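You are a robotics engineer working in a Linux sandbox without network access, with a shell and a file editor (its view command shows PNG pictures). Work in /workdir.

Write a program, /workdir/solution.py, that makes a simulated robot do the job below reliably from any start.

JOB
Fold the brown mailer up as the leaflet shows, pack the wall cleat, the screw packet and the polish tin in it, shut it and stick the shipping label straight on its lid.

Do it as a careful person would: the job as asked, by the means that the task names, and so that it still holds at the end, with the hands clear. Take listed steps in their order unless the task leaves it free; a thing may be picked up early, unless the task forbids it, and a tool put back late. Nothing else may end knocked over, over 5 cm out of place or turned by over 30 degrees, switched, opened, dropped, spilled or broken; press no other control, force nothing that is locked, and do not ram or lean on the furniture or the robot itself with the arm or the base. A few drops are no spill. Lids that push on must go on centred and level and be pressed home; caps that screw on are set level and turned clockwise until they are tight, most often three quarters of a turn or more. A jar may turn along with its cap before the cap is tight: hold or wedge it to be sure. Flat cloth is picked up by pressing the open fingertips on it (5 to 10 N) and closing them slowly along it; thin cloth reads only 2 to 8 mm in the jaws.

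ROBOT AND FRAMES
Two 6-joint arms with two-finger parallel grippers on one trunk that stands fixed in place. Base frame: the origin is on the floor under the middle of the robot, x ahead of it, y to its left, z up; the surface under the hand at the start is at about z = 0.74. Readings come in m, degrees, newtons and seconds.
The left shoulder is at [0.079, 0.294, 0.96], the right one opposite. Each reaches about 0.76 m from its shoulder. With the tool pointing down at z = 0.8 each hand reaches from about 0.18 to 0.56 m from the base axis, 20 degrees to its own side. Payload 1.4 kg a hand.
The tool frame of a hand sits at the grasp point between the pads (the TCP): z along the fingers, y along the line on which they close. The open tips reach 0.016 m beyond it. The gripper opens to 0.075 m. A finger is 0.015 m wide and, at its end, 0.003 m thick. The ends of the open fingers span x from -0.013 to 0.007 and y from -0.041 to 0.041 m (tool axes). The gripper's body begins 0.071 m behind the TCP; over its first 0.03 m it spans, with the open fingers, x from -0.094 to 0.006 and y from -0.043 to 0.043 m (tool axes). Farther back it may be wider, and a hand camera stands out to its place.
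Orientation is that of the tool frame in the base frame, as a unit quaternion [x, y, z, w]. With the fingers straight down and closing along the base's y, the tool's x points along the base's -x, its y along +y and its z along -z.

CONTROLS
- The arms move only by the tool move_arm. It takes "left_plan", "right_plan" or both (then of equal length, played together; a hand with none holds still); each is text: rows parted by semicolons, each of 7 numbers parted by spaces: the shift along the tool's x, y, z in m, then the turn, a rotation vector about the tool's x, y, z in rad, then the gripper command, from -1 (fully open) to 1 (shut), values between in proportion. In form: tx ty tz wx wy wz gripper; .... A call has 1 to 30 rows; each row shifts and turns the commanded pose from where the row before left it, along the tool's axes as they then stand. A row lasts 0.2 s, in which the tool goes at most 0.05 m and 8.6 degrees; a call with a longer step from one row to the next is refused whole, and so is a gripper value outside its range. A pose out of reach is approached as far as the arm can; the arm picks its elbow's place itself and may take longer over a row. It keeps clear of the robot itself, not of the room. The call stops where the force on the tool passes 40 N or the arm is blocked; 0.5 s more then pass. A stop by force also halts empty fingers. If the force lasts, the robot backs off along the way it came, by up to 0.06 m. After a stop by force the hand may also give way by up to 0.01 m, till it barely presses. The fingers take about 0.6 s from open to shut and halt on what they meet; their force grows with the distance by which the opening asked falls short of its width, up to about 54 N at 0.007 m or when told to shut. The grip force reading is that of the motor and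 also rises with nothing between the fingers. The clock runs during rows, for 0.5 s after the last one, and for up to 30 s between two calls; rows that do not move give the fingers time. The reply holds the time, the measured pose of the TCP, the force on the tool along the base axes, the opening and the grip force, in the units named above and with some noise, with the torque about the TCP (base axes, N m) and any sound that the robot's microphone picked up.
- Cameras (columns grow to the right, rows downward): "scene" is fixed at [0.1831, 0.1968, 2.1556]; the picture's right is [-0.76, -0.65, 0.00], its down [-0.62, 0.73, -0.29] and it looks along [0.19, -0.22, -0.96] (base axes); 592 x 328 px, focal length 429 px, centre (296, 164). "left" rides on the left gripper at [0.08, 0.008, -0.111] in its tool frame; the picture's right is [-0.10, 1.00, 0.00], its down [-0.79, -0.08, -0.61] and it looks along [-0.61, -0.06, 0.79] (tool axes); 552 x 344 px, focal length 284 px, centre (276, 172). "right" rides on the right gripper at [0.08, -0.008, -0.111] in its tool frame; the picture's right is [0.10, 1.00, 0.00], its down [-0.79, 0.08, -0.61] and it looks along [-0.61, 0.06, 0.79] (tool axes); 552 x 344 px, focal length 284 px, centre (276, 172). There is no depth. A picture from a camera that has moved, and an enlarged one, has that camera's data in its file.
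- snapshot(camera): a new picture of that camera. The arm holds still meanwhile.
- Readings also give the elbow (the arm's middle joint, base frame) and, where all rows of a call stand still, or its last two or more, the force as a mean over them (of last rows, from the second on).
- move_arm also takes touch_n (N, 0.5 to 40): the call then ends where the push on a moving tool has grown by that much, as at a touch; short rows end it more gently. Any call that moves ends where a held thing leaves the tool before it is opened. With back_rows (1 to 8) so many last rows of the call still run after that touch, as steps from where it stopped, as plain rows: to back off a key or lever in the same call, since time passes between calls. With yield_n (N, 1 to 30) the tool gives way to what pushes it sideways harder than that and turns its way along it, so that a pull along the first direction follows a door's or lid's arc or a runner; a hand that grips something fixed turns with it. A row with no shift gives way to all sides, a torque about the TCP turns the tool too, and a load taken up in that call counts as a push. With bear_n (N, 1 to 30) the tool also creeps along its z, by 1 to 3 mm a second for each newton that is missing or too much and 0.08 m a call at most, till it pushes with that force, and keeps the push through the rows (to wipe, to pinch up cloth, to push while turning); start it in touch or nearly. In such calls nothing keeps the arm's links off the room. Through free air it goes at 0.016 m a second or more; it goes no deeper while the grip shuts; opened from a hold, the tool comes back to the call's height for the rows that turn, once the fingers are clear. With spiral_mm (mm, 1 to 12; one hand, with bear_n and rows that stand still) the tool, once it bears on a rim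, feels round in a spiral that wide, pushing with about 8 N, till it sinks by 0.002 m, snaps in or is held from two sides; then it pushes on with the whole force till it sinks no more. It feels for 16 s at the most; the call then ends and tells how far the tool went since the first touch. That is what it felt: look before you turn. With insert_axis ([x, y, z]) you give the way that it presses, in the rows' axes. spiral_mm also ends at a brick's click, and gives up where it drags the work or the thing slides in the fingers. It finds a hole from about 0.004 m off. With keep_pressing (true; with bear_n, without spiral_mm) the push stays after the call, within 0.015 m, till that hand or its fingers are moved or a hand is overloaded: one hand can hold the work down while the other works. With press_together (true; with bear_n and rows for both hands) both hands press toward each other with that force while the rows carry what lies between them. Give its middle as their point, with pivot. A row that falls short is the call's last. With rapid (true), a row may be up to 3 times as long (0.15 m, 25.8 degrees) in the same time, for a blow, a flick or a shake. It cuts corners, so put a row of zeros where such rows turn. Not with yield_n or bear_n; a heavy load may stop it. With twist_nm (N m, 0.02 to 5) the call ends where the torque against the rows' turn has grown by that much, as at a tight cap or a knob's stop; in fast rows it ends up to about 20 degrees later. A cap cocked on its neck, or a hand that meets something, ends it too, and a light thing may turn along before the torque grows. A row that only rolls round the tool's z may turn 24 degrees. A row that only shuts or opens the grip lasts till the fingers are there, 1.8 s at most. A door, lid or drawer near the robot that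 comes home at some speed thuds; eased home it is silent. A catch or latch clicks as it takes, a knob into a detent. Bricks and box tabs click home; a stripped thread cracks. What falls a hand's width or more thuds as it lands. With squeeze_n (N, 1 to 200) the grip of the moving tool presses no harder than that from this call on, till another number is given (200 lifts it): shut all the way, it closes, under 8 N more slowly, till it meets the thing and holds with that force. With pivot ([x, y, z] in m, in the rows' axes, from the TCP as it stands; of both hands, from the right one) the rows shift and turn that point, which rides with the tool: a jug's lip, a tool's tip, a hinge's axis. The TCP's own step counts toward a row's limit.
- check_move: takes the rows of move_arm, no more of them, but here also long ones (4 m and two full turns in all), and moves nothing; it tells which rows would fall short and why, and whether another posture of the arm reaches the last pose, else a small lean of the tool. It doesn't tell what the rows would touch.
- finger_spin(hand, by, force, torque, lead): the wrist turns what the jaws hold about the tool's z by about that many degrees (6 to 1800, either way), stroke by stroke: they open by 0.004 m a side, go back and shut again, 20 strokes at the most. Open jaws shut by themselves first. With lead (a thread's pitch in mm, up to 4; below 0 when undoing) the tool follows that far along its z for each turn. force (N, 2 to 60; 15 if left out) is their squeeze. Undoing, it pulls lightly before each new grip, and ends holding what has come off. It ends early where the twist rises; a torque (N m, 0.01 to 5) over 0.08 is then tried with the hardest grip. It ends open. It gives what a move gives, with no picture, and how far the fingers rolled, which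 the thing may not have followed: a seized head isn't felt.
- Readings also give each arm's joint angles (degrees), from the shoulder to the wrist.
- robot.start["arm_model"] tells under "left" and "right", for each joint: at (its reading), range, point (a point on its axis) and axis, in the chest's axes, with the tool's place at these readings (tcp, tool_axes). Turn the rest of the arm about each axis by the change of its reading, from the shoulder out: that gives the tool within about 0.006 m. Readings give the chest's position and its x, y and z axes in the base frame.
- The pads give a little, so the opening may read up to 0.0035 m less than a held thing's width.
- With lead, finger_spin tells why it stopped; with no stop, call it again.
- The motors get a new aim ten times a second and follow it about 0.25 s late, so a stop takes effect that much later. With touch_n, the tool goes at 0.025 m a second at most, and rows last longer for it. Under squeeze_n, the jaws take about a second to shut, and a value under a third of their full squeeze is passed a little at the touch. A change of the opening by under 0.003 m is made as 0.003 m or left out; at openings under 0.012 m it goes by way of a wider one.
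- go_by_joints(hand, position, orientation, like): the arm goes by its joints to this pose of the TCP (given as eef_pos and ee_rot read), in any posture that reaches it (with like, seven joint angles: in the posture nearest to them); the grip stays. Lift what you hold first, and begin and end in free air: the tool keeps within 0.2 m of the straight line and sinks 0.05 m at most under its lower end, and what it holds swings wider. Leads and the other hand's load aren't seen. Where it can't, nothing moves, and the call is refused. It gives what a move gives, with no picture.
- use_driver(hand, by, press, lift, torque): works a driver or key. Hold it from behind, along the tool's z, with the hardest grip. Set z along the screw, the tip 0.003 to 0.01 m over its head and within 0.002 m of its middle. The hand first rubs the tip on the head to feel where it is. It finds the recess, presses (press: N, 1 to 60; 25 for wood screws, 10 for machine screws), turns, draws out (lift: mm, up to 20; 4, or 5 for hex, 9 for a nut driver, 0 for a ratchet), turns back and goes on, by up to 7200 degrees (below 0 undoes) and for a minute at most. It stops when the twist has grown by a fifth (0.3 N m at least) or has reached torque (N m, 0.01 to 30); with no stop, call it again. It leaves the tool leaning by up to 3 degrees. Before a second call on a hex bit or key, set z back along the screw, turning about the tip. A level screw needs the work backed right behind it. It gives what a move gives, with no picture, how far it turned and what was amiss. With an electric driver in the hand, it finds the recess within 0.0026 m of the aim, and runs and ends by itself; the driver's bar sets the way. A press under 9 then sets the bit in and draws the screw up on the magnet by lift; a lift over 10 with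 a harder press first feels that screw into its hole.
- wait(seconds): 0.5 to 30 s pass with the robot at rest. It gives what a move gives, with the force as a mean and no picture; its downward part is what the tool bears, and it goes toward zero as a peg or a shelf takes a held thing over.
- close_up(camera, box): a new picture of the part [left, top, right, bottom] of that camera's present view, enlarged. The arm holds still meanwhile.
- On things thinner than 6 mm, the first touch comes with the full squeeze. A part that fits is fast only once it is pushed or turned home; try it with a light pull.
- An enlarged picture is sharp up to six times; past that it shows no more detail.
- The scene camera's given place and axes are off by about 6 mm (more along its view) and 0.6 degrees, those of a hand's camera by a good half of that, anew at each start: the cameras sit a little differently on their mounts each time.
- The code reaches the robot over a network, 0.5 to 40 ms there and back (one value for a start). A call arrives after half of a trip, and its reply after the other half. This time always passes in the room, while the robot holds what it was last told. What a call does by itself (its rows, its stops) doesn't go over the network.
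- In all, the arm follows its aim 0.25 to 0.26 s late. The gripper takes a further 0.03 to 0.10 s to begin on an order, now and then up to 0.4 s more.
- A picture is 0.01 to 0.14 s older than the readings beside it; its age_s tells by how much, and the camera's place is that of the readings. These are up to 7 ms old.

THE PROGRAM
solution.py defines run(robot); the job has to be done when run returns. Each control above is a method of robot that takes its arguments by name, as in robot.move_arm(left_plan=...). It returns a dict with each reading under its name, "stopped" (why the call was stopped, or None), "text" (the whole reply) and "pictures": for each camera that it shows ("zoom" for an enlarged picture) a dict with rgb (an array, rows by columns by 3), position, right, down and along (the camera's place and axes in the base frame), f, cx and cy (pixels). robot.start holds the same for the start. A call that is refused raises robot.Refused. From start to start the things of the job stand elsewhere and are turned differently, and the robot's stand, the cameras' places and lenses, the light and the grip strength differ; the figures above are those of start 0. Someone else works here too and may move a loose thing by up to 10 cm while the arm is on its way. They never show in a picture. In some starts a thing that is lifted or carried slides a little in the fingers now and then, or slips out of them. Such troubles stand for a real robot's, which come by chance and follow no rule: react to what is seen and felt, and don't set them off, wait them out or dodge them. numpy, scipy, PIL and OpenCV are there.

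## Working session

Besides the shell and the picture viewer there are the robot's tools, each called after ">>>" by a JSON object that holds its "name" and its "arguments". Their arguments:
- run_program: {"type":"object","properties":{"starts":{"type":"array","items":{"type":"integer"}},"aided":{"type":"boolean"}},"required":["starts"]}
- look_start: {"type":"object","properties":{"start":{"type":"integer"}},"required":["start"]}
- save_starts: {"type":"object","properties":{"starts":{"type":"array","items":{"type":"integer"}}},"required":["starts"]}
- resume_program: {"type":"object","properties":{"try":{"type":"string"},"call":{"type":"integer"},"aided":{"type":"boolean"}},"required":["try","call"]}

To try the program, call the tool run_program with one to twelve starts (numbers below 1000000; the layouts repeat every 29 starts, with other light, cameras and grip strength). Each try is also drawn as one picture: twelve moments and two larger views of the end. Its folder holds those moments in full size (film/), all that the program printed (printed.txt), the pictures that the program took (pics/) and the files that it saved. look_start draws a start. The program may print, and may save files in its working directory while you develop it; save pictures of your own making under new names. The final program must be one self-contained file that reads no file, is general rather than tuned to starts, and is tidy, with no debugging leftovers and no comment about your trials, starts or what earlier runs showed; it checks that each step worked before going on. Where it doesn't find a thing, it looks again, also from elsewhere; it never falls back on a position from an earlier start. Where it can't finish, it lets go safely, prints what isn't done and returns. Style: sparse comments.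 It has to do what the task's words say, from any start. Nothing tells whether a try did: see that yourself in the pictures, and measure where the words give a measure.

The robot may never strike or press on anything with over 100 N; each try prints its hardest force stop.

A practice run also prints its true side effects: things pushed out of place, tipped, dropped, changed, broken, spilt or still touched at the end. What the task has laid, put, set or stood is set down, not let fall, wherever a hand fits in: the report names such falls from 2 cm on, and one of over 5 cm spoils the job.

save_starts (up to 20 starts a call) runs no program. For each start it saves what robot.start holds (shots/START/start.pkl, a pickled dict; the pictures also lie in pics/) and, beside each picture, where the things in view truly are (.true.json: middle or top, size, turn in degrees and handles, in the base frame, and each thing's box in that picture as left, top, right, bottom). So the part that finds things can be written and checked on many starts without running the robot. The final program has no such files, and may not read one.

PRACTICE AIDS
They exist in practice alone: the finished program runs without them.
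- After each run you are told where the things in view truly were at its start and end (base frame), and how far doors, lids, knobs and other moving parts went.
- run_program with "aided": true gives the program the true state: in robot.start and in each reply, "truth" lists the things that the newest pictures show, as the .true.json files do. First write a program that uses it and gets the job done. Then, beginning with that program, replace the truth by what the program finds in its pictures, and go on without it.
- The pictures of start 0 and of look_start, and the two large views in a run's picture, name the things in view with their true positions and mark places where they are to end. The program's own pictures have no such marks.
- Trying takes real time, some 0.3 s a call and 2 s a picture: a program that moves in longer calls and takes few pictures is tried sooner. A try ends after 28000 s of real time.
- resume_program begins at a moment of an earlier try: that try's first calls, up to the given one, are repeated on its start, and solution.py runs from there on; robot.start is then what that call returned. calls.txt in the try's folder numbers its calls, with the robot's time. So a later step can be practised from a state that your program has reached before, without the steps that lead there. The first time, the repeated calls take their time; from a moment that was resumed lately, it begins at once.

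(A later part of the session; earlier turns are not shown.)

View /workdir/v/a.png

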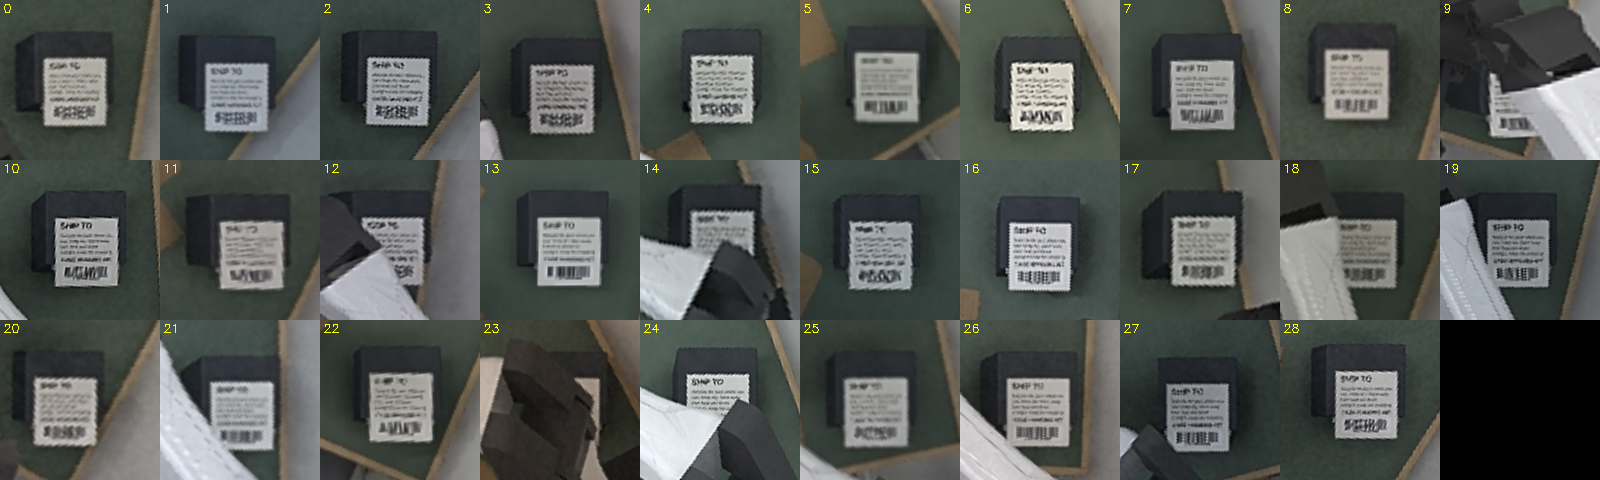

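```bash
cd /workdir && ls && wc -l src/*.py tools/*.py && cat src/a_geom.py src/b_arm.py
```

```text
pics
runs
shots
solution.py
src
start0
tools
v
  108 src/a_geom.py
   97 src/b_arm.py
  125 src/c_mailer.py
  174 src/d_vision.py
   59 src/d_wares.py
   74 src/d_xlabel.py
  106 src/e_rig.py
   84 src/f_calib.py
  297 src/g_fold.py
  116 src/h_pack.py
   87 src/i_shut.py
   11 src/x1.py
   32 src/x_base.py
   79 src/x_dev.py
   10 tools/build.py
   21 tools/cal1.py
   32 tools/cal2.py
   52 tools/fit0.py
   30 tools/kin.py
  114 tools/lib.py
   10 tools/log.py
   15 tools/mont.py
   15 tools/rect.py
 1748 total
"""Folds a roll-end mailer, packs it, shuts it and labels it with two arms."""
import cv2
import numpy as np
from scipy.ndimage import map_coordinates
from scipy.optimize import least_squares
from scipy.spatial.transform import Rotation

MM = 0.001
TABLE = 0.74
HANDS = ('left', 'right')
SIDE = {'left': 1, 'right': -1}
OTHER = {'left': 'right', 'right': 'left'}
EX, EY, EZ = np.eye(3)


class Trouble(Exception):
    """A step did not work."""


def vec(*values):
    return np.array(values, float)


def norm(v):
    return float(np.linalg.norm(v))


def unit(v):
    return np.asarray(v, float) / norm(v)


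def cosd(a):
    return np.cos(np.radians(a))


def sind(a):
    return np.sin(np.radians(a))


def wrap(degrees, period=360):
    return (degrees + period / 2) % period - period / 2


def rot(rotvec):
    return cv2.Rodrigues(np.asarray(rotvec, float))[0]


def rotvec(matrix):
    return Rotation.from_matrix(matrix).as_rotvec()


def turn(axis, degrees):
    return rot(unit(axis) * np.radians(degrees))


def pose(R=None, p=(0, 0, 0)):
    T = np.eye(4)
    T[:3, 3] = p
    if R is not None:
        T[:3, :3] = R
    return T


def inv(T):
    return pose(T[:3, :3].T, -T[:3, :3].T @ T[:3, 3])


def apply(T, points):
    return np.asarray(points, float) @ T[:3, :3].T + T[:3, 3]


def about(point, axis, degrees):
    R = turn(axis, degrees)
    return pose(R, point - R @ point)


def shifted(T, d):
    return pose(T[:3, :3], T[:3, 3] + d)


def nudge(x):
    return pose(rot(x[3:6]), x[:3])


def gap(A, B):
    """Shift and rotation vector that lead from pose A to pose B, in A's axes."""
    D = inv(A) @ B
    return np.r_[D[:3, 3], rotvec(D[:3, :3])]


def blend(A, B, t):
    R = A[:3, :3] @ rot(t * rotvec(A[:3, :3].T @ B[:3, :3]))
    return pose(R, A[:3, 3] + t * (B[:3, 3] - A[:3, 3]))


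def axes(z, x):
    z = unit(z)
    x = unit(np.asarray(x, float) - z * np.dot(x, z))
    return np.c_[x, np.cross(z, x), z]


def on_table(x, y, yaw):
    return pose(turn(EZ, yaw), (x, y, TABLE))


def heading(T):
    return float(np.degrees(np.arctan2(T[1, 0], T[0, 0])))


# ---------------------------------------------------------------- arms

TIP = vec(0, 0, 16) * MM
JAW = 0.075
MOVING = [0, 1, 3, 4, 5, 6]


FINGER = np.array([(x, y, z) for z in np.linspace(16, -55, 9) for y in (0, 2.5 + (16 - z) / 4)
                   for x in np.linspace(np.interp(-z, (-16, 35, 55), (-6, -58, -94)), 6, 4)]) * MM
PALM = np.array([(x, y, z) for x in np.linspace(-94, 6, 5) for y in np.linspace(-45, 45, 4) for z in (-64, -95)]
                + [(x, y, z) for x in (35, 65, 95) for y in (-21, 21) for z in (-96, -126)]) * MM


def tool(R, at, point=TIP):
    """The hand's pose with axes R that puts its given point at a place."""
    return pose(R, np.asarray(at, float) - R @ point)


class Arm:
    """Closed-form kinematics of one arm, with the offsets of its joint readings."""

    def __init__(self, hand, start):
        model = start['arm_model'][hand]
        points = np.array(model['point'])[MOVING] + start['chest position']
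        self.hand, self.side = hand, SIDE[hand]
        self.limits = np.radians(np.array(model['range'])[MOVING])
        self.base = vec(points[0, 0], points[0, 1], points[1, 2])
        self.offset = np.zeros(6)
        self.lift = 0.0
        self.mount = np.eye(4)

    SHOULDER, UPPER, FORE, WRIST = 0.02, 0.264, vec(0.245, 0.06), 0.074
    HAND = vec(0.044, 0, 0.1663)
    STIFFNESS = vec(200, 250, 200, 16, 16, 9)

    def chain(self, q):
        """Tool pose and the places of shoulder, elbow, wrist pitch and wrist yaw."""
        R1 = rot(EZ * (-self.side * q[0]))
        shoulder = self.base + R1[:, 0] * self.SHOULDER
        elbow = shoulder + R1 @ vec(np.sin(q[1]), 0, np.cos(q[1])) * self.UPPER
        R3 = R1 @ rot(EY * (q[1] + q[2] - np.pi / 2))
        pitch = elbow + R3 @ vec(self.FORE[0], 0, self.FORE[1])
        R4 = R3 @ rot(EY * q[3])
        wrist = pitch + R4[:, 0] * self.WRIST
        R = R4 @ rot(EZ * (self.side * (q[4] - np.pi / 2))) @ rot(EX * (-self.side * q[5])) @ np.c_[-EZ, EY, EX]
        return pose(R, wrist + R @ self.HAND), (shoulder, elbow, pitch, wrist), R4

    def forward(self, q):
        return self.chain(q)[0]

    def inverse(self, T):
        """Joint angles for a pose, and how far inside their ranges they are (degrees)."""
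        R = T[:3, :3]
        w = T[:3, 3] - R @ self.HAND - self.base
        yaw = np.arctan2(w[1], w[0])
        R = rot(-EZ * yaw) @ R
        pitch = np.pi / 2 + np.arctan2(-R[0, 2], -R[2, 2])
        swing = np.arcsin(np.clip(R[1, 2], -1, 1))
        rest = rot(-EZ * swing) @ rot(-EY * pitch) @ R
        roll = np.arctan2(rest[2, 1], rest[1, 1])
        x = np.hypot(w[0], w[1]) - self.SHOULDER - self.WRIST * np.cos(pitch)
        z = w[2] + self.WRIST * np.sin(pitch)
        fore, reach = norm(self.FORE), np.hypot(x, z)
        c = (reach ** 2 - self.UPPER ** 2 - fore ** 2) / (2 * self.UPPER * fore)
        bend = np.arccos(np.clip(c, -1, 1))
        q1 = np.arctan2(x, z) - np.arctan2(fore * np.sin(bend), self.UPPER + fore * np.cos(bend))
        q2 = bend + np.arctan2(self.FORE[1], self.FORE[0])
        q = vec(-self.side * yaw, q1, q2, pitch - q1 - q2 + np.pi / 2,
                np.pi / 2 + self.side * swing, -self.side * roll)
        room = np.minimum(q - self.limits[:, 0], self.limits[:, 1] - q).min()
        return q, float(np.degrees(min(room, bend - 0.3 - max(c - 1, 0))))

    def to_true(self, T):
        return shifted(self.forward(self.inverse(T)[0] + self.offset), EZ * self.lift)

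    def to_read(self, T):
        return self.forward(self.inverse(shifted(T, -EZ * self.lift))[0] - self.offset)

    def room(self, T):
        return self.inverse(T)[1]

    def pushing(self, T, force, point=TIP):
        """The pose to ask of the soft joints so that the hand, standing at T, pushes with a force."""
        q = self.inverse(T)[0]
        here = apply(self.forward(q), point)
        torque = [(apply(self.forward(q + d), point) - here) @ force / 1e-5 for d in np.eye(6) * 1e-5]
        return self.forward(q + torque / self.STIFFNESS)


    def spheres(self, T, jaw):
        """Centres and radii that stand for the hand, the wrist and the forearm."""
        _, (_, elbow, pitch, wrist), R = self.chain(self.inverse(T)[0])
        hand = np.vstack([(FINGER + EY * jaw / 2) * (1, s, 1) for s in (-1, 1)] + [PALM])
        links = np.vstack([np.linspace(elbow, pitch, 7), np.linspace(pitch, wrist + T[:3, 2] * 0.05, 5),
                           wrist + R[:, 2] * 0.04, wrist + R[:, 2] * 0.075])
        return np.vstack([apply(T, hand), links]), np.r_[np.zeros(len(hand)), np.full(len(links), 0.035)]
```

```bash
cd /workdir && cat src/c_mailer.py src/d_vision.py
```

```text
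# ---------------------------------------------------------------- the mailer's shape

CARD = 3 * MM


def both_sides(half):
    return half + [(-x, y) for x, y in half[::-1]]


def blank_panels():
    """name: (parent, hinge point, hinge axis, outline). x runs to the right, y to the lid; mm."""
    panels = {
        'floor': (None, (0, 0), (1, 0), both_sides([(103.3, -65.6), (103.3, 65.6)])),
        'front': ('floor', (0, -65.6), (-1, 0), both_sides([(100.4, -134.3), (100.4, -65.6)])),
        'back': ('floor', (0, 65.6), (1, 0), both_sides([(100.4, 65.6), (100.4, 134.5)])),
        'lid': ('back', (0, 134.5), (1, 0), both_sides([(92.4, 134.5), (92.4, 262.4)])),
        'tuck': ('lid', (0, 262.4), (1, 0), both_sides(
            [(87.5, 262.4), (87.5, 303), (85.8, 311.5), (81, 318.8), (74, 323.7), (65.5, 325.4)])),
    }
    ear = [(100.4, 69), (157.5, 69), (161.5, 73), (161.5, 117), (137, 130.4), (100.4, 132.7)]
    sided = {
        'outer': ('floor', 103.3, [(103.3, -66.8), (172.4, -66.8), (172.4, 66.8), (103.3, 66.8)]),
        'top': ('outer', 172.4, [(172.4, -62.6), (179.1, -62.4), (179.1, 62.4), (172.4, 62.6)]),
        'inner': ('top', 179.1, [(179.1, -62.4), (246.4, -60), (246.4, -48), (249.4, -46), (249.4, -24),
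                                 (246.4, -22), (246.4, 22), (249.4, 24), (249.4, 46), (246.4, 48),
                                 (246.4, 60), (179.1, 62.4)]),
        'back ear': ('back', 100.4, ear),
        'front ear': ('front', 100.4, [(x, -y) for x, y in ear[::-1]]),
        'wing': ('lid', 92.4, [(92.4, 138), (103, 139.8), (112, 143.5), (121, 149.8), (130, 158.5), (138, 168.5),
                               (145, 179.5), (152, 191.5), (152, 234.8), (92.4, 255.5)]),
    }
    for name, (parent, x, outline) in sided.items():
        for hand in HANDS:
            s = -SIDE[hand]
            panels[f'{hand} {name}'] = (f'{hand} {parent}' if parent in sided else parent, (s * x, 0), (0, -s),
                                        [(s * u, v) for u, v in outline][::s])
    return {name: (parent, vec(*point, 1.5) * MM, vec(*axis, 0), np.array(outline, float) * MM)
            for name, (parent, point, axis, outline) in panels.items()}


PANELS = blank_panels()
NAMES = list(PANELS)


def inside(outline, points):
    """Which of the 2-D points lie within a polygon."""
    a, b = outline, np.roll(outline, -1, 0)
    x, y = points[..., 0, None], points[..., 1, None]
    spans = (a[:, 1] > y) != (b[:, 1] > y)
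    cross = a[:, 0] + (y - a[:, 1]) * (b[:, 0] - a[:, 0]) / (b[:, 1] - a[:, 1] + 1e-12)
    return (spans & (x < cross)).sum(-1) % 2 == 1


def distance_to(outline, points):
    """How far 2-D points lie outside a polygon."""
    a, d = outline, np.roll(outline, -1, 0) - outline
    t = np.clip(((points[:, None] - a) * d).sum(-1) / (d * d).sum(-1), 0, 1)
    return np.linalg.norm(points[:, None] - a - t[..., None] * d, axis=-1).min(1) * ~inside(outline, points)


def rim_samples(step=4 * MM):
    """Points on the cut edges: panel index, place and outward normal in the flat blank."""
    index, places, normals = [], [], []
    for k, name in enumerate(NAMES):
        outline = PANELS[name][3]
        for a, b in zip(outline, np.roll(outline, -1, 0)):
            if norm(b - a) < 5 * MM:
                continue
            count, along = max(1, int(norm(b - a) / step)), unit(b - a)
            for t in (np.arange(count) + 0.5) / count:
                index.append(k)
                places.append(np.r_[a + t * (b - a), CARD / 2])
                normals.append((along[1], -along[0], 0))
    return np.array(index), np.array(places), np.array(normals)


RIM_PANEL, RIM, RIM_OUT = rim_samples()


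class Mailer:
    """Where the mailer's floor lies and how far each panel is folded (degrees)."""

    def __init__(self, place, angles=None):
        self.place = place
        self.angles = dict.fromkeys(NAMES, 0.0) | (angles or {})

    def folded(self, angles):
        return Mailer(self.place, self.angles | angles)

    def frames(self):
        frames = {}
        for name, (parent, point, axis, _) in PANELS.items():
            frames[name] = frames[parent] @ about(point, axis, self.angles[name]) if parent else self.place
        return frames

    def at(self, x, y, z=0.0, panel='floor'):
        frame = self.place if panel == 'floor' else self.frames()[panel]
        return apply(frame, vec(x, y, z) * MM)

    def way(self, x, y, z=0.0):
        return self.place[:3, :3] @ vec(x, y, z)

    def clearance(self, centres, radii):
        """The least room between spheres and the panels that stand up."""
        least = np.inf
        for name, frame in self.frames().items():
            if frame[2, 2] < 0.95:
                p = apply(inv(frame), centres)
                least = min(least, (np.hypot(distance_to(PANELS[name][3], p[:, :2]), p[:, 2] - CARD / 2) - radii).min())
        return least - CARD / 2

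    def hidden(self, eye, points, frames, but=None):
        """Which points have card between them and the eye."""
        covered = np.zeros(len(points), bool)
        for k, name in enumerate(NAMES):
            back = inv(frames[name])
            e, p = apply(back, eye), apply(back, points)
            t = (CARD / 2 - e[2]) / (p[:, 2] - e[2] + 1e-12)
            before = (t > 0) & ((1 - t) * np.linalg.norm(p - e, axis=1) > 2 * MM)
            if but is not None:
                before &= but != k
            covered[before] |= inside(PANELS[name][3], (e + t[:, None] * (p - e))[before, :2])
        return covered


# ---------------------------------------------------------------- seeing

class View:
    """A picture with its camera's pose T (columns: right, down, along)."""

    def __init__(self, picture, camera):
        self.camera, self.rgb = camera, picture['rgb']
        self.f, self.centre = picture['f'], vec(picture['cx'], picture['cy'])
        u, _, vt = np.linalg.svd(np.c_[picture['right'], picture['down'], picture['along']])
        self.given = pose(u @ vt, picture['position'])
        self.T = self.given
        self.size = vec(*self.rgb.shape[1::-1])
        smooth = cv2.GaussianBlur(self.rgb.astype(np.float32), (0, 0), 0.7)
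        self.light = smooth.mean(2)
        self.warm = (smooth[..., 0] - smooth[..., 1]) / (self.light + 10)
        self.yellow = (smooth[..., 1] - smooth[..., 2]) / (self.light + 10)

    def project(self, points, T=None):
        d = apply(inv(self.T if T is None else T), points)
        return self.centre + self.f * d[..., :2] / np.maximum(d[..., 2:], 1e-3)

    def rays(self, pixels):
        d = (np.asarray(pixels, float) - self.centre) / self.f
        return np.concatenate([d, np.ones(d.shape[:-1] + (1,))], -1) @ self.T[:3, :3].T

    def on_level(self, pixels, z):
        d = self.rays(pixels)
        return self.T[:3, 3] + d * ((z - self.T[2, 3]) / d[..., 2:])

    def sample(self, image, pixels, outside=np.nan):
        return map_coordinates(image, [pixels[..., 1] - 0.5, pixels[..., 0] - 0.5], order=1, cval=outside)


def grid(low, high, step, z):
    x, y = np.meshgrid(np.arange(low[0], high[0], step), np.arange(low[1], high[1], step))
    return np.stack([x, y, np.full_like(x, z)], -1)


def find_blank(view):
    """Best match of the flat blank's shape to the card-coloured part of the scene: pose and score."""
    step, low = 4 * MM, vec(-0.25, -0.85)
    pixels = view.project(grid(low, (1.15, 0.75), step, TABLE))
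    warm, yellow = view.sample(view.warm, pixels, 0), view.sample(view.yellow, pixels, 0)
    green = warm < -0.08
    card = (warm > 0.1) & (warm < 0.45) & (yellow > 0.1)
    evidence = (card * 1.0 - green * 1.0).astype(np.float32)
    best = (-np.inf, None)
    for yaw in range(-180, 180, 3):
        shape = np.zeros((181, 181), np.uint8)
        for panel in PANELS.values():
            corners = panel[3] @ turn(EZ, yaw)[:2, :2].T / step + 90
            cv2.fillPoly(shape, [np.round(corners * 16).astype(np.int32)], 1, shift=4)
        ring = cv2.dilate(shape, np.ones((9, 9), np.uint8)) - shape
        match = cv2.matchTemplate(evidence, shape.astype(np.float32) - ring, cv2.TM_CCORR)
        _, score, _, spot = cv2.minMaxLoc(match)
        score /= shape.sum() + ring.sum()
        if score > best[0]:
            best = (score, on_table(*(low + (vec(*spot) + 90) * step), yaw))
    return best[1], best[0]


def rim_in_view(view, mailer, T):
    """The edge points that stand out against the background, and their outward normals."""
    frames = mailer.frames()
    stack = np.array([frames[name] for name in NAMES])[RIM_PANEL]
    points = np.einsum('nij,nj->ni', stack[:, :3, :3], RIM) + stack[:, :3, 3]
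    out, up = np.einsum('nij,nj->ni', stack[:, :3, :3], RIM_OUT), stack[:, :3, 2]
    sight = T[:3, 3] - points
    lean = -np.sign((sight * out).sum(1) * (sight * up).sum(1))
    return points + up * (lean * CARD / 2)[:, None], out, up, frames


def edge_offsets(view, pixels, normals, span):
    """Along each normal, how far off the step from card colour to another lies, and its height."""
    s = np.arange(-span - 2, span + 2.01, 0.5)
    line = pixels[:, None] + s[:, None] * normals[:, None]
    warm = view.sample(view.warm, line)
    lit = view.sample(view.light, line, 0) > 0.4 * np.percentile(view.light, 75)
    drop = np.nan_to_num(warm[:, :-4] - warm[:, 4:]) * (lit[:, :-4] & lit[:, 4:] & (warm[:, :-4] < 0.5))
    k, rows = np.clip(drop.argmax(1), 2, drop.shape[1] - 3), np.arange(len(pixels))
    near = np.stack([drop[rows, k + j] for j in range(-2, 3)], 1).clip(0) ** 2
    return s[2:-2][k] + 0.5 * (near @ np.arange(-2, 3)) / (near.sum(1) + 1e-9), drop[rows, k]


def fit_flat(views, mailer, spans, sd=(0.01, 0.05)):
    """Fits one camera's pose to the blank's outline: pose, its information matrix, points that fit."""
    T = start = views[0].T
    prior = np.diag(np.repeat(sd, 3) ** -2.0)
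    flat = ~np.any([inside(panel[3], (RIM + 5 * MM * RIM_OUT)[:, :2]) for panel in PANELS.values()], 0)
    for span in spans:
        points, out, up, _ = rim_in_view(views[0], mailer, T)
        found = []
        for view in views:
            pixels = view.project(points, T)
            along = view.project(points + np.cross(up, out) * MM, T) - pixels
            normals = along[:, ::-1] * (1, -1) / (np.linalg.norm(along, axis=1)[:, None] + 1e-9)
            normals *= np.sign(((view.project(points + out * MM, T) - pixels) * normals).sum(1))[:, None]
            offset, height = edge_offsets(view, pixels, normals, span)
            ok = flat & (height > 0.1)
            found.append((view, points[ok], normals[ok], ((pixels * normals).sum(1) + offset)[ok]))

        def misfit(T):
            return np.concatenate([(v.project(p, T) * n).sum(1) - aim for v, p, n, aim in found])

        for _ in range(4):
            r = misfit(T)
            J = np.stack([(misfit(T @ nudge(d)) - r) / 1e-5 for d in np.eye(6) * 1e-5], 1)
            w = 1 / (1 + (r / (0.15 * span)) ** 2) / (0.3 * span) ** 2
            info = J.T @ (J * w[:, None])
            T = T @ nudge(-np.linalg.solve(info + prior, J.T @ (w * r) + prior @ gap(start, T)))
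    return T, info, int((np.abs(r) < 1).sum())


def fingertips(view, hand_pose):
    """Pixels of the two open fingers' points, or None where they do not stand out."""
    spots = []
    for side in (-1, 1):
        point = vec(5, side * 38.3, 16) * MM
        pixel, behind = view.project(apply(hand_pose, [point, point - EZ * 5 * MM + EY * side * MM]))
        scale = view.f / 284
        patch = pixel + grid((-16 * scale,) * 2, (16 * scale,) * 2, 0.25 * scale, 0)[..., :2]
        light = view.sample(view.light, patch, 255)
        dark, bright = np.percentile(light, 3), np.percentile(light, 60)
        if bright < 1.6 * dark + 8:
            return None
        count, labels, stats, _ = cv2.connectedComponentsWithStats((light < (dark + bright) / 2).astype(np.uint8))
        finger = patch[labels == 1 + stats[1:, cv2.CC_STAT_AREA].argmax()]
        depth = finger @ unit(pixel - behind)
        spots.append(finger[depth > depth.max() - 1.5 * scale].mean(0))
    return np.array(spots)



def rim_points(mailer):
    frames = mailer.frames()
    stack = np.array([frames[name] for name in NAMES])[RIM_PANEL]
    return np.einsum('nij,nj->ni', stack[:, :3, :3], RIM) + stack[:, :3, 3]


def refit(views, mailer, free=(), spans=(10, 6, 3, 2), sd=(0.01, 0.05, 15)):
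    """Fits the mailer's place and the free panels' angles to its outline against the table."""
    spread = np.r_[sd[0], sd[0], sd[1], [sd[2]] * len(free)]

    def varied(x):
        return Mailer(mailer.place @ nudge(vec(x[0], x[1], 0, 0, 0, x[2])),
                      mailer.angles | {name: mailer.angles[name] + d for name, d in zip(free, x[3:])})

    x = np.zeros(len(spread))
    for span in spans:
        guess, found = varied(x), []
        for view in views:
            points, out, up, frames = rim_in_view(view, guess, view.T)
            pixels = view.project(points)
            along = view.project(points + np.cross(up, out) * MM) - pixels
            normals = along[:, ::-1] * (1, -1) / (np.linalg.norm(along, axis=1)[:, None] + 1e-9)
            normals *= np.sign(((view.project(points + out * MM) - pixels) * normals).sum(1))[:, None]
            offset, height = edge_offsets(view, pixels, normals, span)
            eye = view.T[:3, 3]
            behind = view.on_level(pixels + normals * 4, TABLE - 5 * MM)
            ok = (height > 0.1) & ~guess.hidden(eye, behind, frames)
            found.append((view, ok, (points - rim_points(guess))[ok], normals[ok],
                          ((pixels * normals).sum(1) + offset)[ok]))

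        def misfit(x):
            rim = rim_points(varied(x))
            return np.concatenate([(v.project(rim[ok] + d) * n).sum(1) - aim for v, ok, d, n, aim in found])

        for _ in range(3):
            r = misfit(x)
            J = np.stack([(misfit(x + d) - r) / 1e-3 for d in np.diag(spread) * 1e-3], 1)
            w = 1 / (1 + (r / (0.15 * span)) ** 2) / (0.3 * span) ** 2
            x = x - spread * np.linalg.solve(J.T @ (J * w[:, None]) + np.eye(len(x)), J.T @ (w * r) + x / spread)
    return varied(x), int((np.abs(r) < 1).sum())
```

```bash
cd /workdir && cat src/d_wares.py src/d_xlabel.py src/e_rig.py src/f_calib.py
```

```text
ITEMS = {'wall cleat': (44, 130), 'screw packet': (48, 70), 'polish tin': (52, 52)}
THICK = 16 * MM


def item_outline(name):
    """Corners of an item's foot; x runs across its narrow side."""
    a, b = vec(*ITEMS[name]) * MM / 2
    if a == b:
        return np.array([(a * cosd(t), a * sind(t), 0) for t in range(0, 360, 15)])
    return vec((a, b, 0), (-a, b, 0), (-a, -b, 0), (a, -b, 0))


def item_mask(view, name):
    warm, yellow = view.warm, view.yellow
    mask = {'wall cleat': (warm > 0.27) & (yellow > 0.3 * warm) & (yellow < 0.85 * warm),
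            'screw packet': yellow < -0.18,
            'polish tin': (warm > 0.35) & (yellow < 0.25 * warm)}[name].astype(np.uint8)
    kernel = np.ones((3, 3), np.uint8)
    return cv2.morphologyEx(cv2.morphologyEx(mask, cv2.MORPH_CLOSE, kernel), cv2.MORPH_OPEN, kernel)


def hull(points):
    return cv2.convexHull(np.float32(points))[:, 0]


def find_item(view, name, level=TABLE):
    """The pose of an item that lies flat at a level and how well its shape fits (0 to 1), or None."""
    foot = item_outline(name)
    corners = np.vstack([foot, foot + EZ * THICK])
    area = cv2.contourArea(np.float32(foot[:, :2]))
    best = (None, 0)
    for contour in cv2.findContours(item_mask(view, name), cv2.RETR_EXTERNAL, cv2.CHAIN_APPROX_NONE)[0]:
        pixels = hull(contour[:, 0] + 0.5)
        if len(pixels) < 4 or view.rays(pixels)[:, 2].max() > -0.1:
            continue
        ground = np.float32(view.on_level(pixels, level + THICK / 2)[:, :2])
        if not 0.6 < cv2.contourArea(ground) / area < 2.2:
            continue
        centre, (w, h), yaw = cv2.minAreaRect(ground)
        rim = np.concatenate([np.linspace(a, b, 1 + int(norm(b - a) / 2), endpoint=False)
                              for a, b in zip(pixels, np.roll(pixels, -1, 0))])

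        def placed(x):
            return pose(turn(EZ, x[2]), (x[0] * MM, x[1] * MM, level))

        def misfit(x):
            shape = hull(view.project(apply(placed(x), corners)))
            return [cv2.pointPolygonTest(shape, (float(u), float(v)), True) - 0.5 for u, v in rim]

        x = vec(centre[0] / MM, centre[1] / MM, yaw + 90 * (w > h))
        x += least_squares(lambda d: misfit(x + d - 100), np.full(3, 100.0), diff_step=1e-3, loss='soft_l1').x - 100
        shape = hull(view.project(apply(placed(x), corners)))
        common = cv2.intersectConvexConvex(shape, pixels)[0]
        overlap = common / (cv2.contourArea(shape) + cv2.contourArea(pixels) - common)
        if overlap > best[1]:
            best = (placed(x), overlap)
    return best


LABEL = vec(92, 100) * MM
FEEDER = vec((-60, -31), (60, -31), (60, 91), (-60, 91)) * MM
FEEDER_TOP = TABLE + 0.075


def rectangle(size):
    return vec((-1, -1), (1, -1), (1, 1), (-1, 1)) * size / 2


def flat(points, z=0.0):
    return np.c_[points, np.full(len(points), z)]


def stencil(outlines, yaw, step, half):
    shape = np.zeros((2 * half + 1,) * 2, np.uint8)
    for outline in outlines:
        corners = outline @ turn(EZ, yaw)[:2, :2].T / step + half
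        cv2.fillPoly(shape, [np.round(corners * 16).astype(np.int32)], 1, shift=4)
    return shape.astype(np.float32)


def unprinted(view, at):
    """The picture's brightness with fine print at this place wiped out."""
    width = 2 * int(4 * MM * view.f / norm(at - view.T[:3, 3])) + 3
    return np.log(cv2.morphologyEx(view.light, cv2.MORPH_CLOSE, np.ones((width, width), np.uint8)) + 10)


def find_label(view):
    """Best match for a white, printed label on a dark feeder: its pose (y into the feeder) and a score."""
    step, low, half = 3 * MM, vec(0.05, -0.85), 38
    pixels = view.project(grid(low, (0.9, 0.7), step, FEEDER_TOP))
    light = np.log(view.sample(view.light, pixels, 60) + 10).astype(np.float32)
    white = cv2.morphologyEx(light, cv2.MORPH_CLOSE, np.ones((5, 5), np.uint8))
    best = (-np.inf, None)
    for yaw in range(-180, 180, 4):
        label = stencil([rectangle(LABEL - 0.006)], yaw, step, half)
        rest = stencil([FEEDER * 0.95], yaw, step, half) * (1 - stencil([rectangle(LABEL + 0.008)], yaw, step, half))
        mean = [cv2.matchTemplate(image, shape / shape.sum(), cv2.TM_CCORR)
                for image, shape in ((white, label), (white, rest), (white - light, label))]
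        _, score, _, spot = cv2.minMaxLoc((mean[0] - mean[1]) * np.minimum(mean[2] / 0.08, 1))
        if score > best[0]:
            best = (score, pose(turn(EZ, yaw), (*(low + (vec(*spot) + half) * step), FEEDER_TOP)))
    return best[1], best[0]


def fit_label(views, start, sd, spans=(8, 4, 2, 1.5)):
    """Fits a flat label's pose to its edges (spans in mm); also the share of the edges that fit."""
    corners = flat(rectangle(LABEL))
    points = np.concatenate([np.linspace(a, b, 22)[1:-1] for a, b in zip(corners, np.roll(corners, -1, 0))])
    out = np.repeat([-EY, EX, EY, -EX], 20, 0)
    images = [unprinted(view, start[:3, 3]) for view in views]
    x = np.zeros(6)
    for span in spans:
        T, found = start @ nudge(x * sd), []
        for view, image in zip(views, images):
            s = np.arange(-span - 1, span + 1.01, 0.25)
            line = view.sample(image, view.project(apply(T, points[:, None] + s[:, None] * MM * out[:, None])))
            drop = np.nan_to_num(line[:, :-8] - line[:, 8:]).clip(0)
            peak = (drop * (drop > 0.7 * drop.max(1)[:, None])) ** 2
            offset = peak @ s[4:-4] / (peak.sum(1) + 1e-9)
            ok = drop.max(1) > 0.1
            found.append((view, view.rays(view.project(apply(T, points + offset[:, None] * MM * out)))[ok], ok))

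        def misfit(x):
            back, r = inv(start @ nudge(x * sd)), []
            for view, rays, ok in found:
                eye, d = apply(back, view.T[:3, 3]), rays @ back[:3, :3].T
                r.append(((eye - d * eye[2] / d[:, 2:] - points[ok]) * out[ok]).sum(1) / MM)
            return np.concatenate(r)

        x = least_squares(lambda x: np.r_[misfit(x) / (0.2 * span), x], x, loss='cauchy').x
    return start @ nudge(x * sd), (np.abs(misfit(x)) < 1.2).sum() / len(points) / len(views)

# ---------------------------------------------------------------- moving

DOWN = axes(-EZ, -EX)


def grip_for(width):
    return float(np.clip(1 - 2 * width / JAW, -1, 1))


class Rig:
    """The robot in calibrated coordinates."""

    def __init__(self, robot):
        self.robot, self.reply = robot, robot.start
        self.arm = {hand: Arm(hand, robot.start) for hand in HANDS}
        self.aim = {hand: self.read(hand) for hand in HANDS}
        self.grip = dict.fromkeys(HANDS, -1.0)
        self.scene = View(robot.start['pictures']['scene'], 'scene')
        for hand in HANDS:
            self.arm[hand].camera = inv(self.read(hand)) @ View(robot.start['pictures'][hand], hand).given

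    def read(self, hand):
        return pose(Rotation.from_quat(self.reply[hand + '_ee_rot']).as_matrix(), self.reply[hand + '_eef_pos'])

    def where(self, hand):
        return self.arm[hand].to_true(self.read(hand))

    def goal(self, hand):
        return self.arm[hand].to_true(self.aim[hand])

    def force(self, hand):
        return np.array(self.reply.get(hand + '_mean force', self.reply[hand + '_contact_force']))

    def width(self, hand):
        return self.reply[hand + '_grip_width']

    def move(self, paths, step=0.04, swing=7.5, rest=0, **options):
        """Plays lists of poses, or of (pose, jaw width), one list for each hand."""
        tracks = {hand: [] for hand in paths}
        last = {hand: self.goal(hand) for hand in paths}
        for k in range(max(map(len, paths.values()))):
            legs, count = {}, 1
            for hand, path in paths.items():
                target = path[min(k, len(path) - 1)]
                if isinstance(target, tuple):
                    target, self.grip[hand] = target[0], grip_for(target[1])
                d = gap(last[hand], target)
                count = max(count, int(np.ceil(max(norm(d[:3]) / step, np.degrees(norm(d[3:])) / swing) - 1e-3)))
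                legs[hand] = target
            for hand, target in legs.items():
                tracks[hand] += [(self.arm[hand].to_read(blend(last[hand], target, (i + 1) / count)), self.grip[hand])
                                 for i in range(count)]
                last[hand] = target
        for track in tracks.values():
            track += track[-1:] * rest
        self.play(tracks, **options)

    def play(self, tracks, **options):
        while any(tracks.values()):
            plans = {}
            for hand, track in tracks.items():
                rows = []
                for target, grip in track[:30]:
                    d = gap(self.aim[hand], target)
                    d *= min(1, 0.0495 / (norm(d[:3]) + 1e-9), 0.149 / (norm(d[3:]) + 1e-9))
                    rows.append(' '.join(f'{v:.6f}' for v in (*d, grip)))
                    self.aim[hand] = self.aim[hand] @ nudge(d)
                plans[hand + '_plan'] = ';'.join(rows)
                del track[:30]
            self.reply = self.robot.move_arm(**plans, **options)
            text = self.reply['text']
            if self.reply['stopped'] or 'out of reach' in text:
                for hand in tracks:
                    self.aim[hand] = self.read(hand)
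                raise Trouble(self.reply['stopped'] or text[text.index('out of reach'):].split('\n')[0])

    def go(self, hand, *path, **options):
        self.move({hand: list(path)}, **options)

    def pause(self, seconds):
        self.reply = self.robot.wait(seconds=seconds)

    def look(self, camera, box=None):
        if box is None:
            view = View(self.robot.snapshot(camera=camera)['pictures'][camera], camera)
        else:
            view = View(self.robot.close_up(camera=camera, box=[int(v) for v in box])['pictures']['zoom'], camera)
        if camera == 'scene':
            view.T = self.scene.T
        else:
            arm = self.arm[camera]
            view.read = view.given @ inv(arm.camera)
            view.hand = arm.to_true(view.read)
            view.T = view.hand @ arm.camera @ arm.mount
        return view

    def zoom(self, points, margin=0.02):
        """An enlarged picture of the scene camera that holds these points."""
        pixels = self.scene.project(points)
        pad = margin * self.scene.f / norm(np.mean(points, 0) - self.scene.T[:3, 3])
        size = self.scene.size
        half = size / 2 * np.clip(((np.ptp(pixels, axis=0) + 2 * pad) / size).max(), 1 / 6, 1)
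        middle = np.clip((pixels.min(0) + pixels.max(0)) / 2, half, size - half)
        return self.look('scene', np.r_[middle - half, middle + half])


# ---------------------------------------------------------------- calibration

def parked(hand):
    return tool(turn(EZ, SIDE[hand] * 5) @ DOWN, (0.27, SIDE[hand] * 0.32, 0.96))


def weigh(info, floor):
    """Whitening matrix for a pose measured with this information and some play."""
    covariance = np.linalg.inv(info + np.eye(6) * 1e-3) + np.diag(np.square(floor))
    return np.linalg.cholesky(np.linalg.inv(covariance)).T


def survey(rig):
    """Finds the blank; returns it with the scene camera's pose relative to it."""
    view = rig.look('scene')
    place, score = find_blank(view)
    if score < 0.4:
        raise Trouble('the flat mailer is not to be seen')
    mailer = Mailer(place)
    close = rig.zoom(apply(place, RIM))
    close.T = view.T = fit_flat([view], mailer, (5, 3, 2))[0]
    T, info, _ = fit_flat([close], mailer, (6, 3, 2, 2))
    return mailer, inv(place) @ T, info


def sight_poses(hand, centre):
    s = SIDE[hand]
    for x, y, z, yaw, out, lean in ((0.00, 0.12, 0.15, 0, 0, 0), (0.00, 0.13, 0.07, -60, 0, -20),
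                                    (0.06, 0.04, 0.10, -90, 25, 0), (-0.03, 0.02, 0.08, -40, 10, 25),
                                    (0.04, -0.03, 0.12, -45, 40, 0), (0.12, 0.10, 0.08, -10, 30, -20),
                                    (0.02, 0.10, 0.09, 35, 10, 0), (0.00, 0.06, 0.17, -20, 15, 10)):
        R = turn(EZ, s * yaw) @ turn(EY, -out) @ turn(EX, s * lean) @ DOWN
        yield tool(R, (centre[0] + x, centre[1] + s * y, TABLE + z))


def calibrate(rig):
    """Fits joint offsets and camera mounts to pictures of the flat blank."""
    rig.move({hand: [(parked(hand), JAW)] for hand in HANDS})
    mailer, scene, scene_info = survey(rig)
    centre = np.clip(mailer.at(0, 60)[:2] - (0.05, 0), (0.33, -0.06), (0.38, 0.06))
    shots, tips = [], {hand: [] for hand in HANDS}
    for hand in HANDS:
        arm = rig.arm[hand]
        for target in sight_poses(hand, centre):
            if arm.room(target) < 4:
                continue
            rig.go(hand, target, rest=2)
            view = rig.look(hand)
            T, info, count = fit_flat([view], mailer, (30, 20, 12, 6, 3, 2))
            spots = fingertips(view, view.hand)
            if spots is not None:
                tips[hand].append((spots - view.centre) / view.f)
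            if count > 50:
                shots.append((arm, arm.inverse(view.read)[0], inv(mailer.place) @ T,
                              weigh(info, [1.2 * MM] * 3 + [0.005] * 3)))
        rig.go(hand, parked(hand))
    scene_weight = weigh(scene_info, [0.2 * MM] * 3 + [0.0002] * 3)
    spread = np.r_[np.tile([0.03] * 6 + [0.003] * 3 + [0.005] * 3 + [0.002], 2), [0.006] * 3 + [0.008] * 3, [0.05] * 3]

    def take(x):
        for hand, part in zip(HANDS, (x[:13], x[13:26])):
            arm = rig.arm[hand]
            arm.offset, arm.mount, arm.lift = part[:6].copy(), nudge(part[6:12]), part[12]
        rig.scene.T = rig.scene.given @ nudge(x[26:32])
        return mailer.place @ nudge(vec(x[32], x[33], 0, 0, 0, x[34]))

    def misfit(x):
        place = take(x)
        r = [x / spread, scene_weight @ gap(place @ scene, rig.scene.T)]
        for arm, q, seen, weight in shots:
            camera = shifted(arm.forward(q + arm.offset), EZ * arm.lift) @ arm.camera @ arm.mount
            r.append(weight @ gap(place @ seen, camera))
        for hand in HANDS:
            arm = rig.arm[hand]
            d = apply(inv(arm.camera @ arm.mount), vec((5.5, -38.3, 15.5), (5.5, 38.3, 15.5)) * MM)
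            r.append(((d[:, :2] / d[:, 2:] - np.median(tips[hand], 0)) / 0.001).ravel())
        return np.concatenate(r)

    fit = least_squares(misfit, np.zeros(35), x_scale=spread, loss='soft_l1', f_scale=2)
    mailer.place = take(fit.x)
    print('calib', len(shots), np.sqrt(np.mean(fit.fun ** 2)), np.degrees(fit.x[:6]), np.degrees(fit.x[13:19]), fit.x[6:9] * 1000, fit.x[19:22] * 1000, fit.x[[12, 25]] * 1000, mailer.place[:3, 3] * 1000, heading(mailer.place), [np.std(tips[h], 0).max() * 284 for h in HANDS])
    return mailer
```

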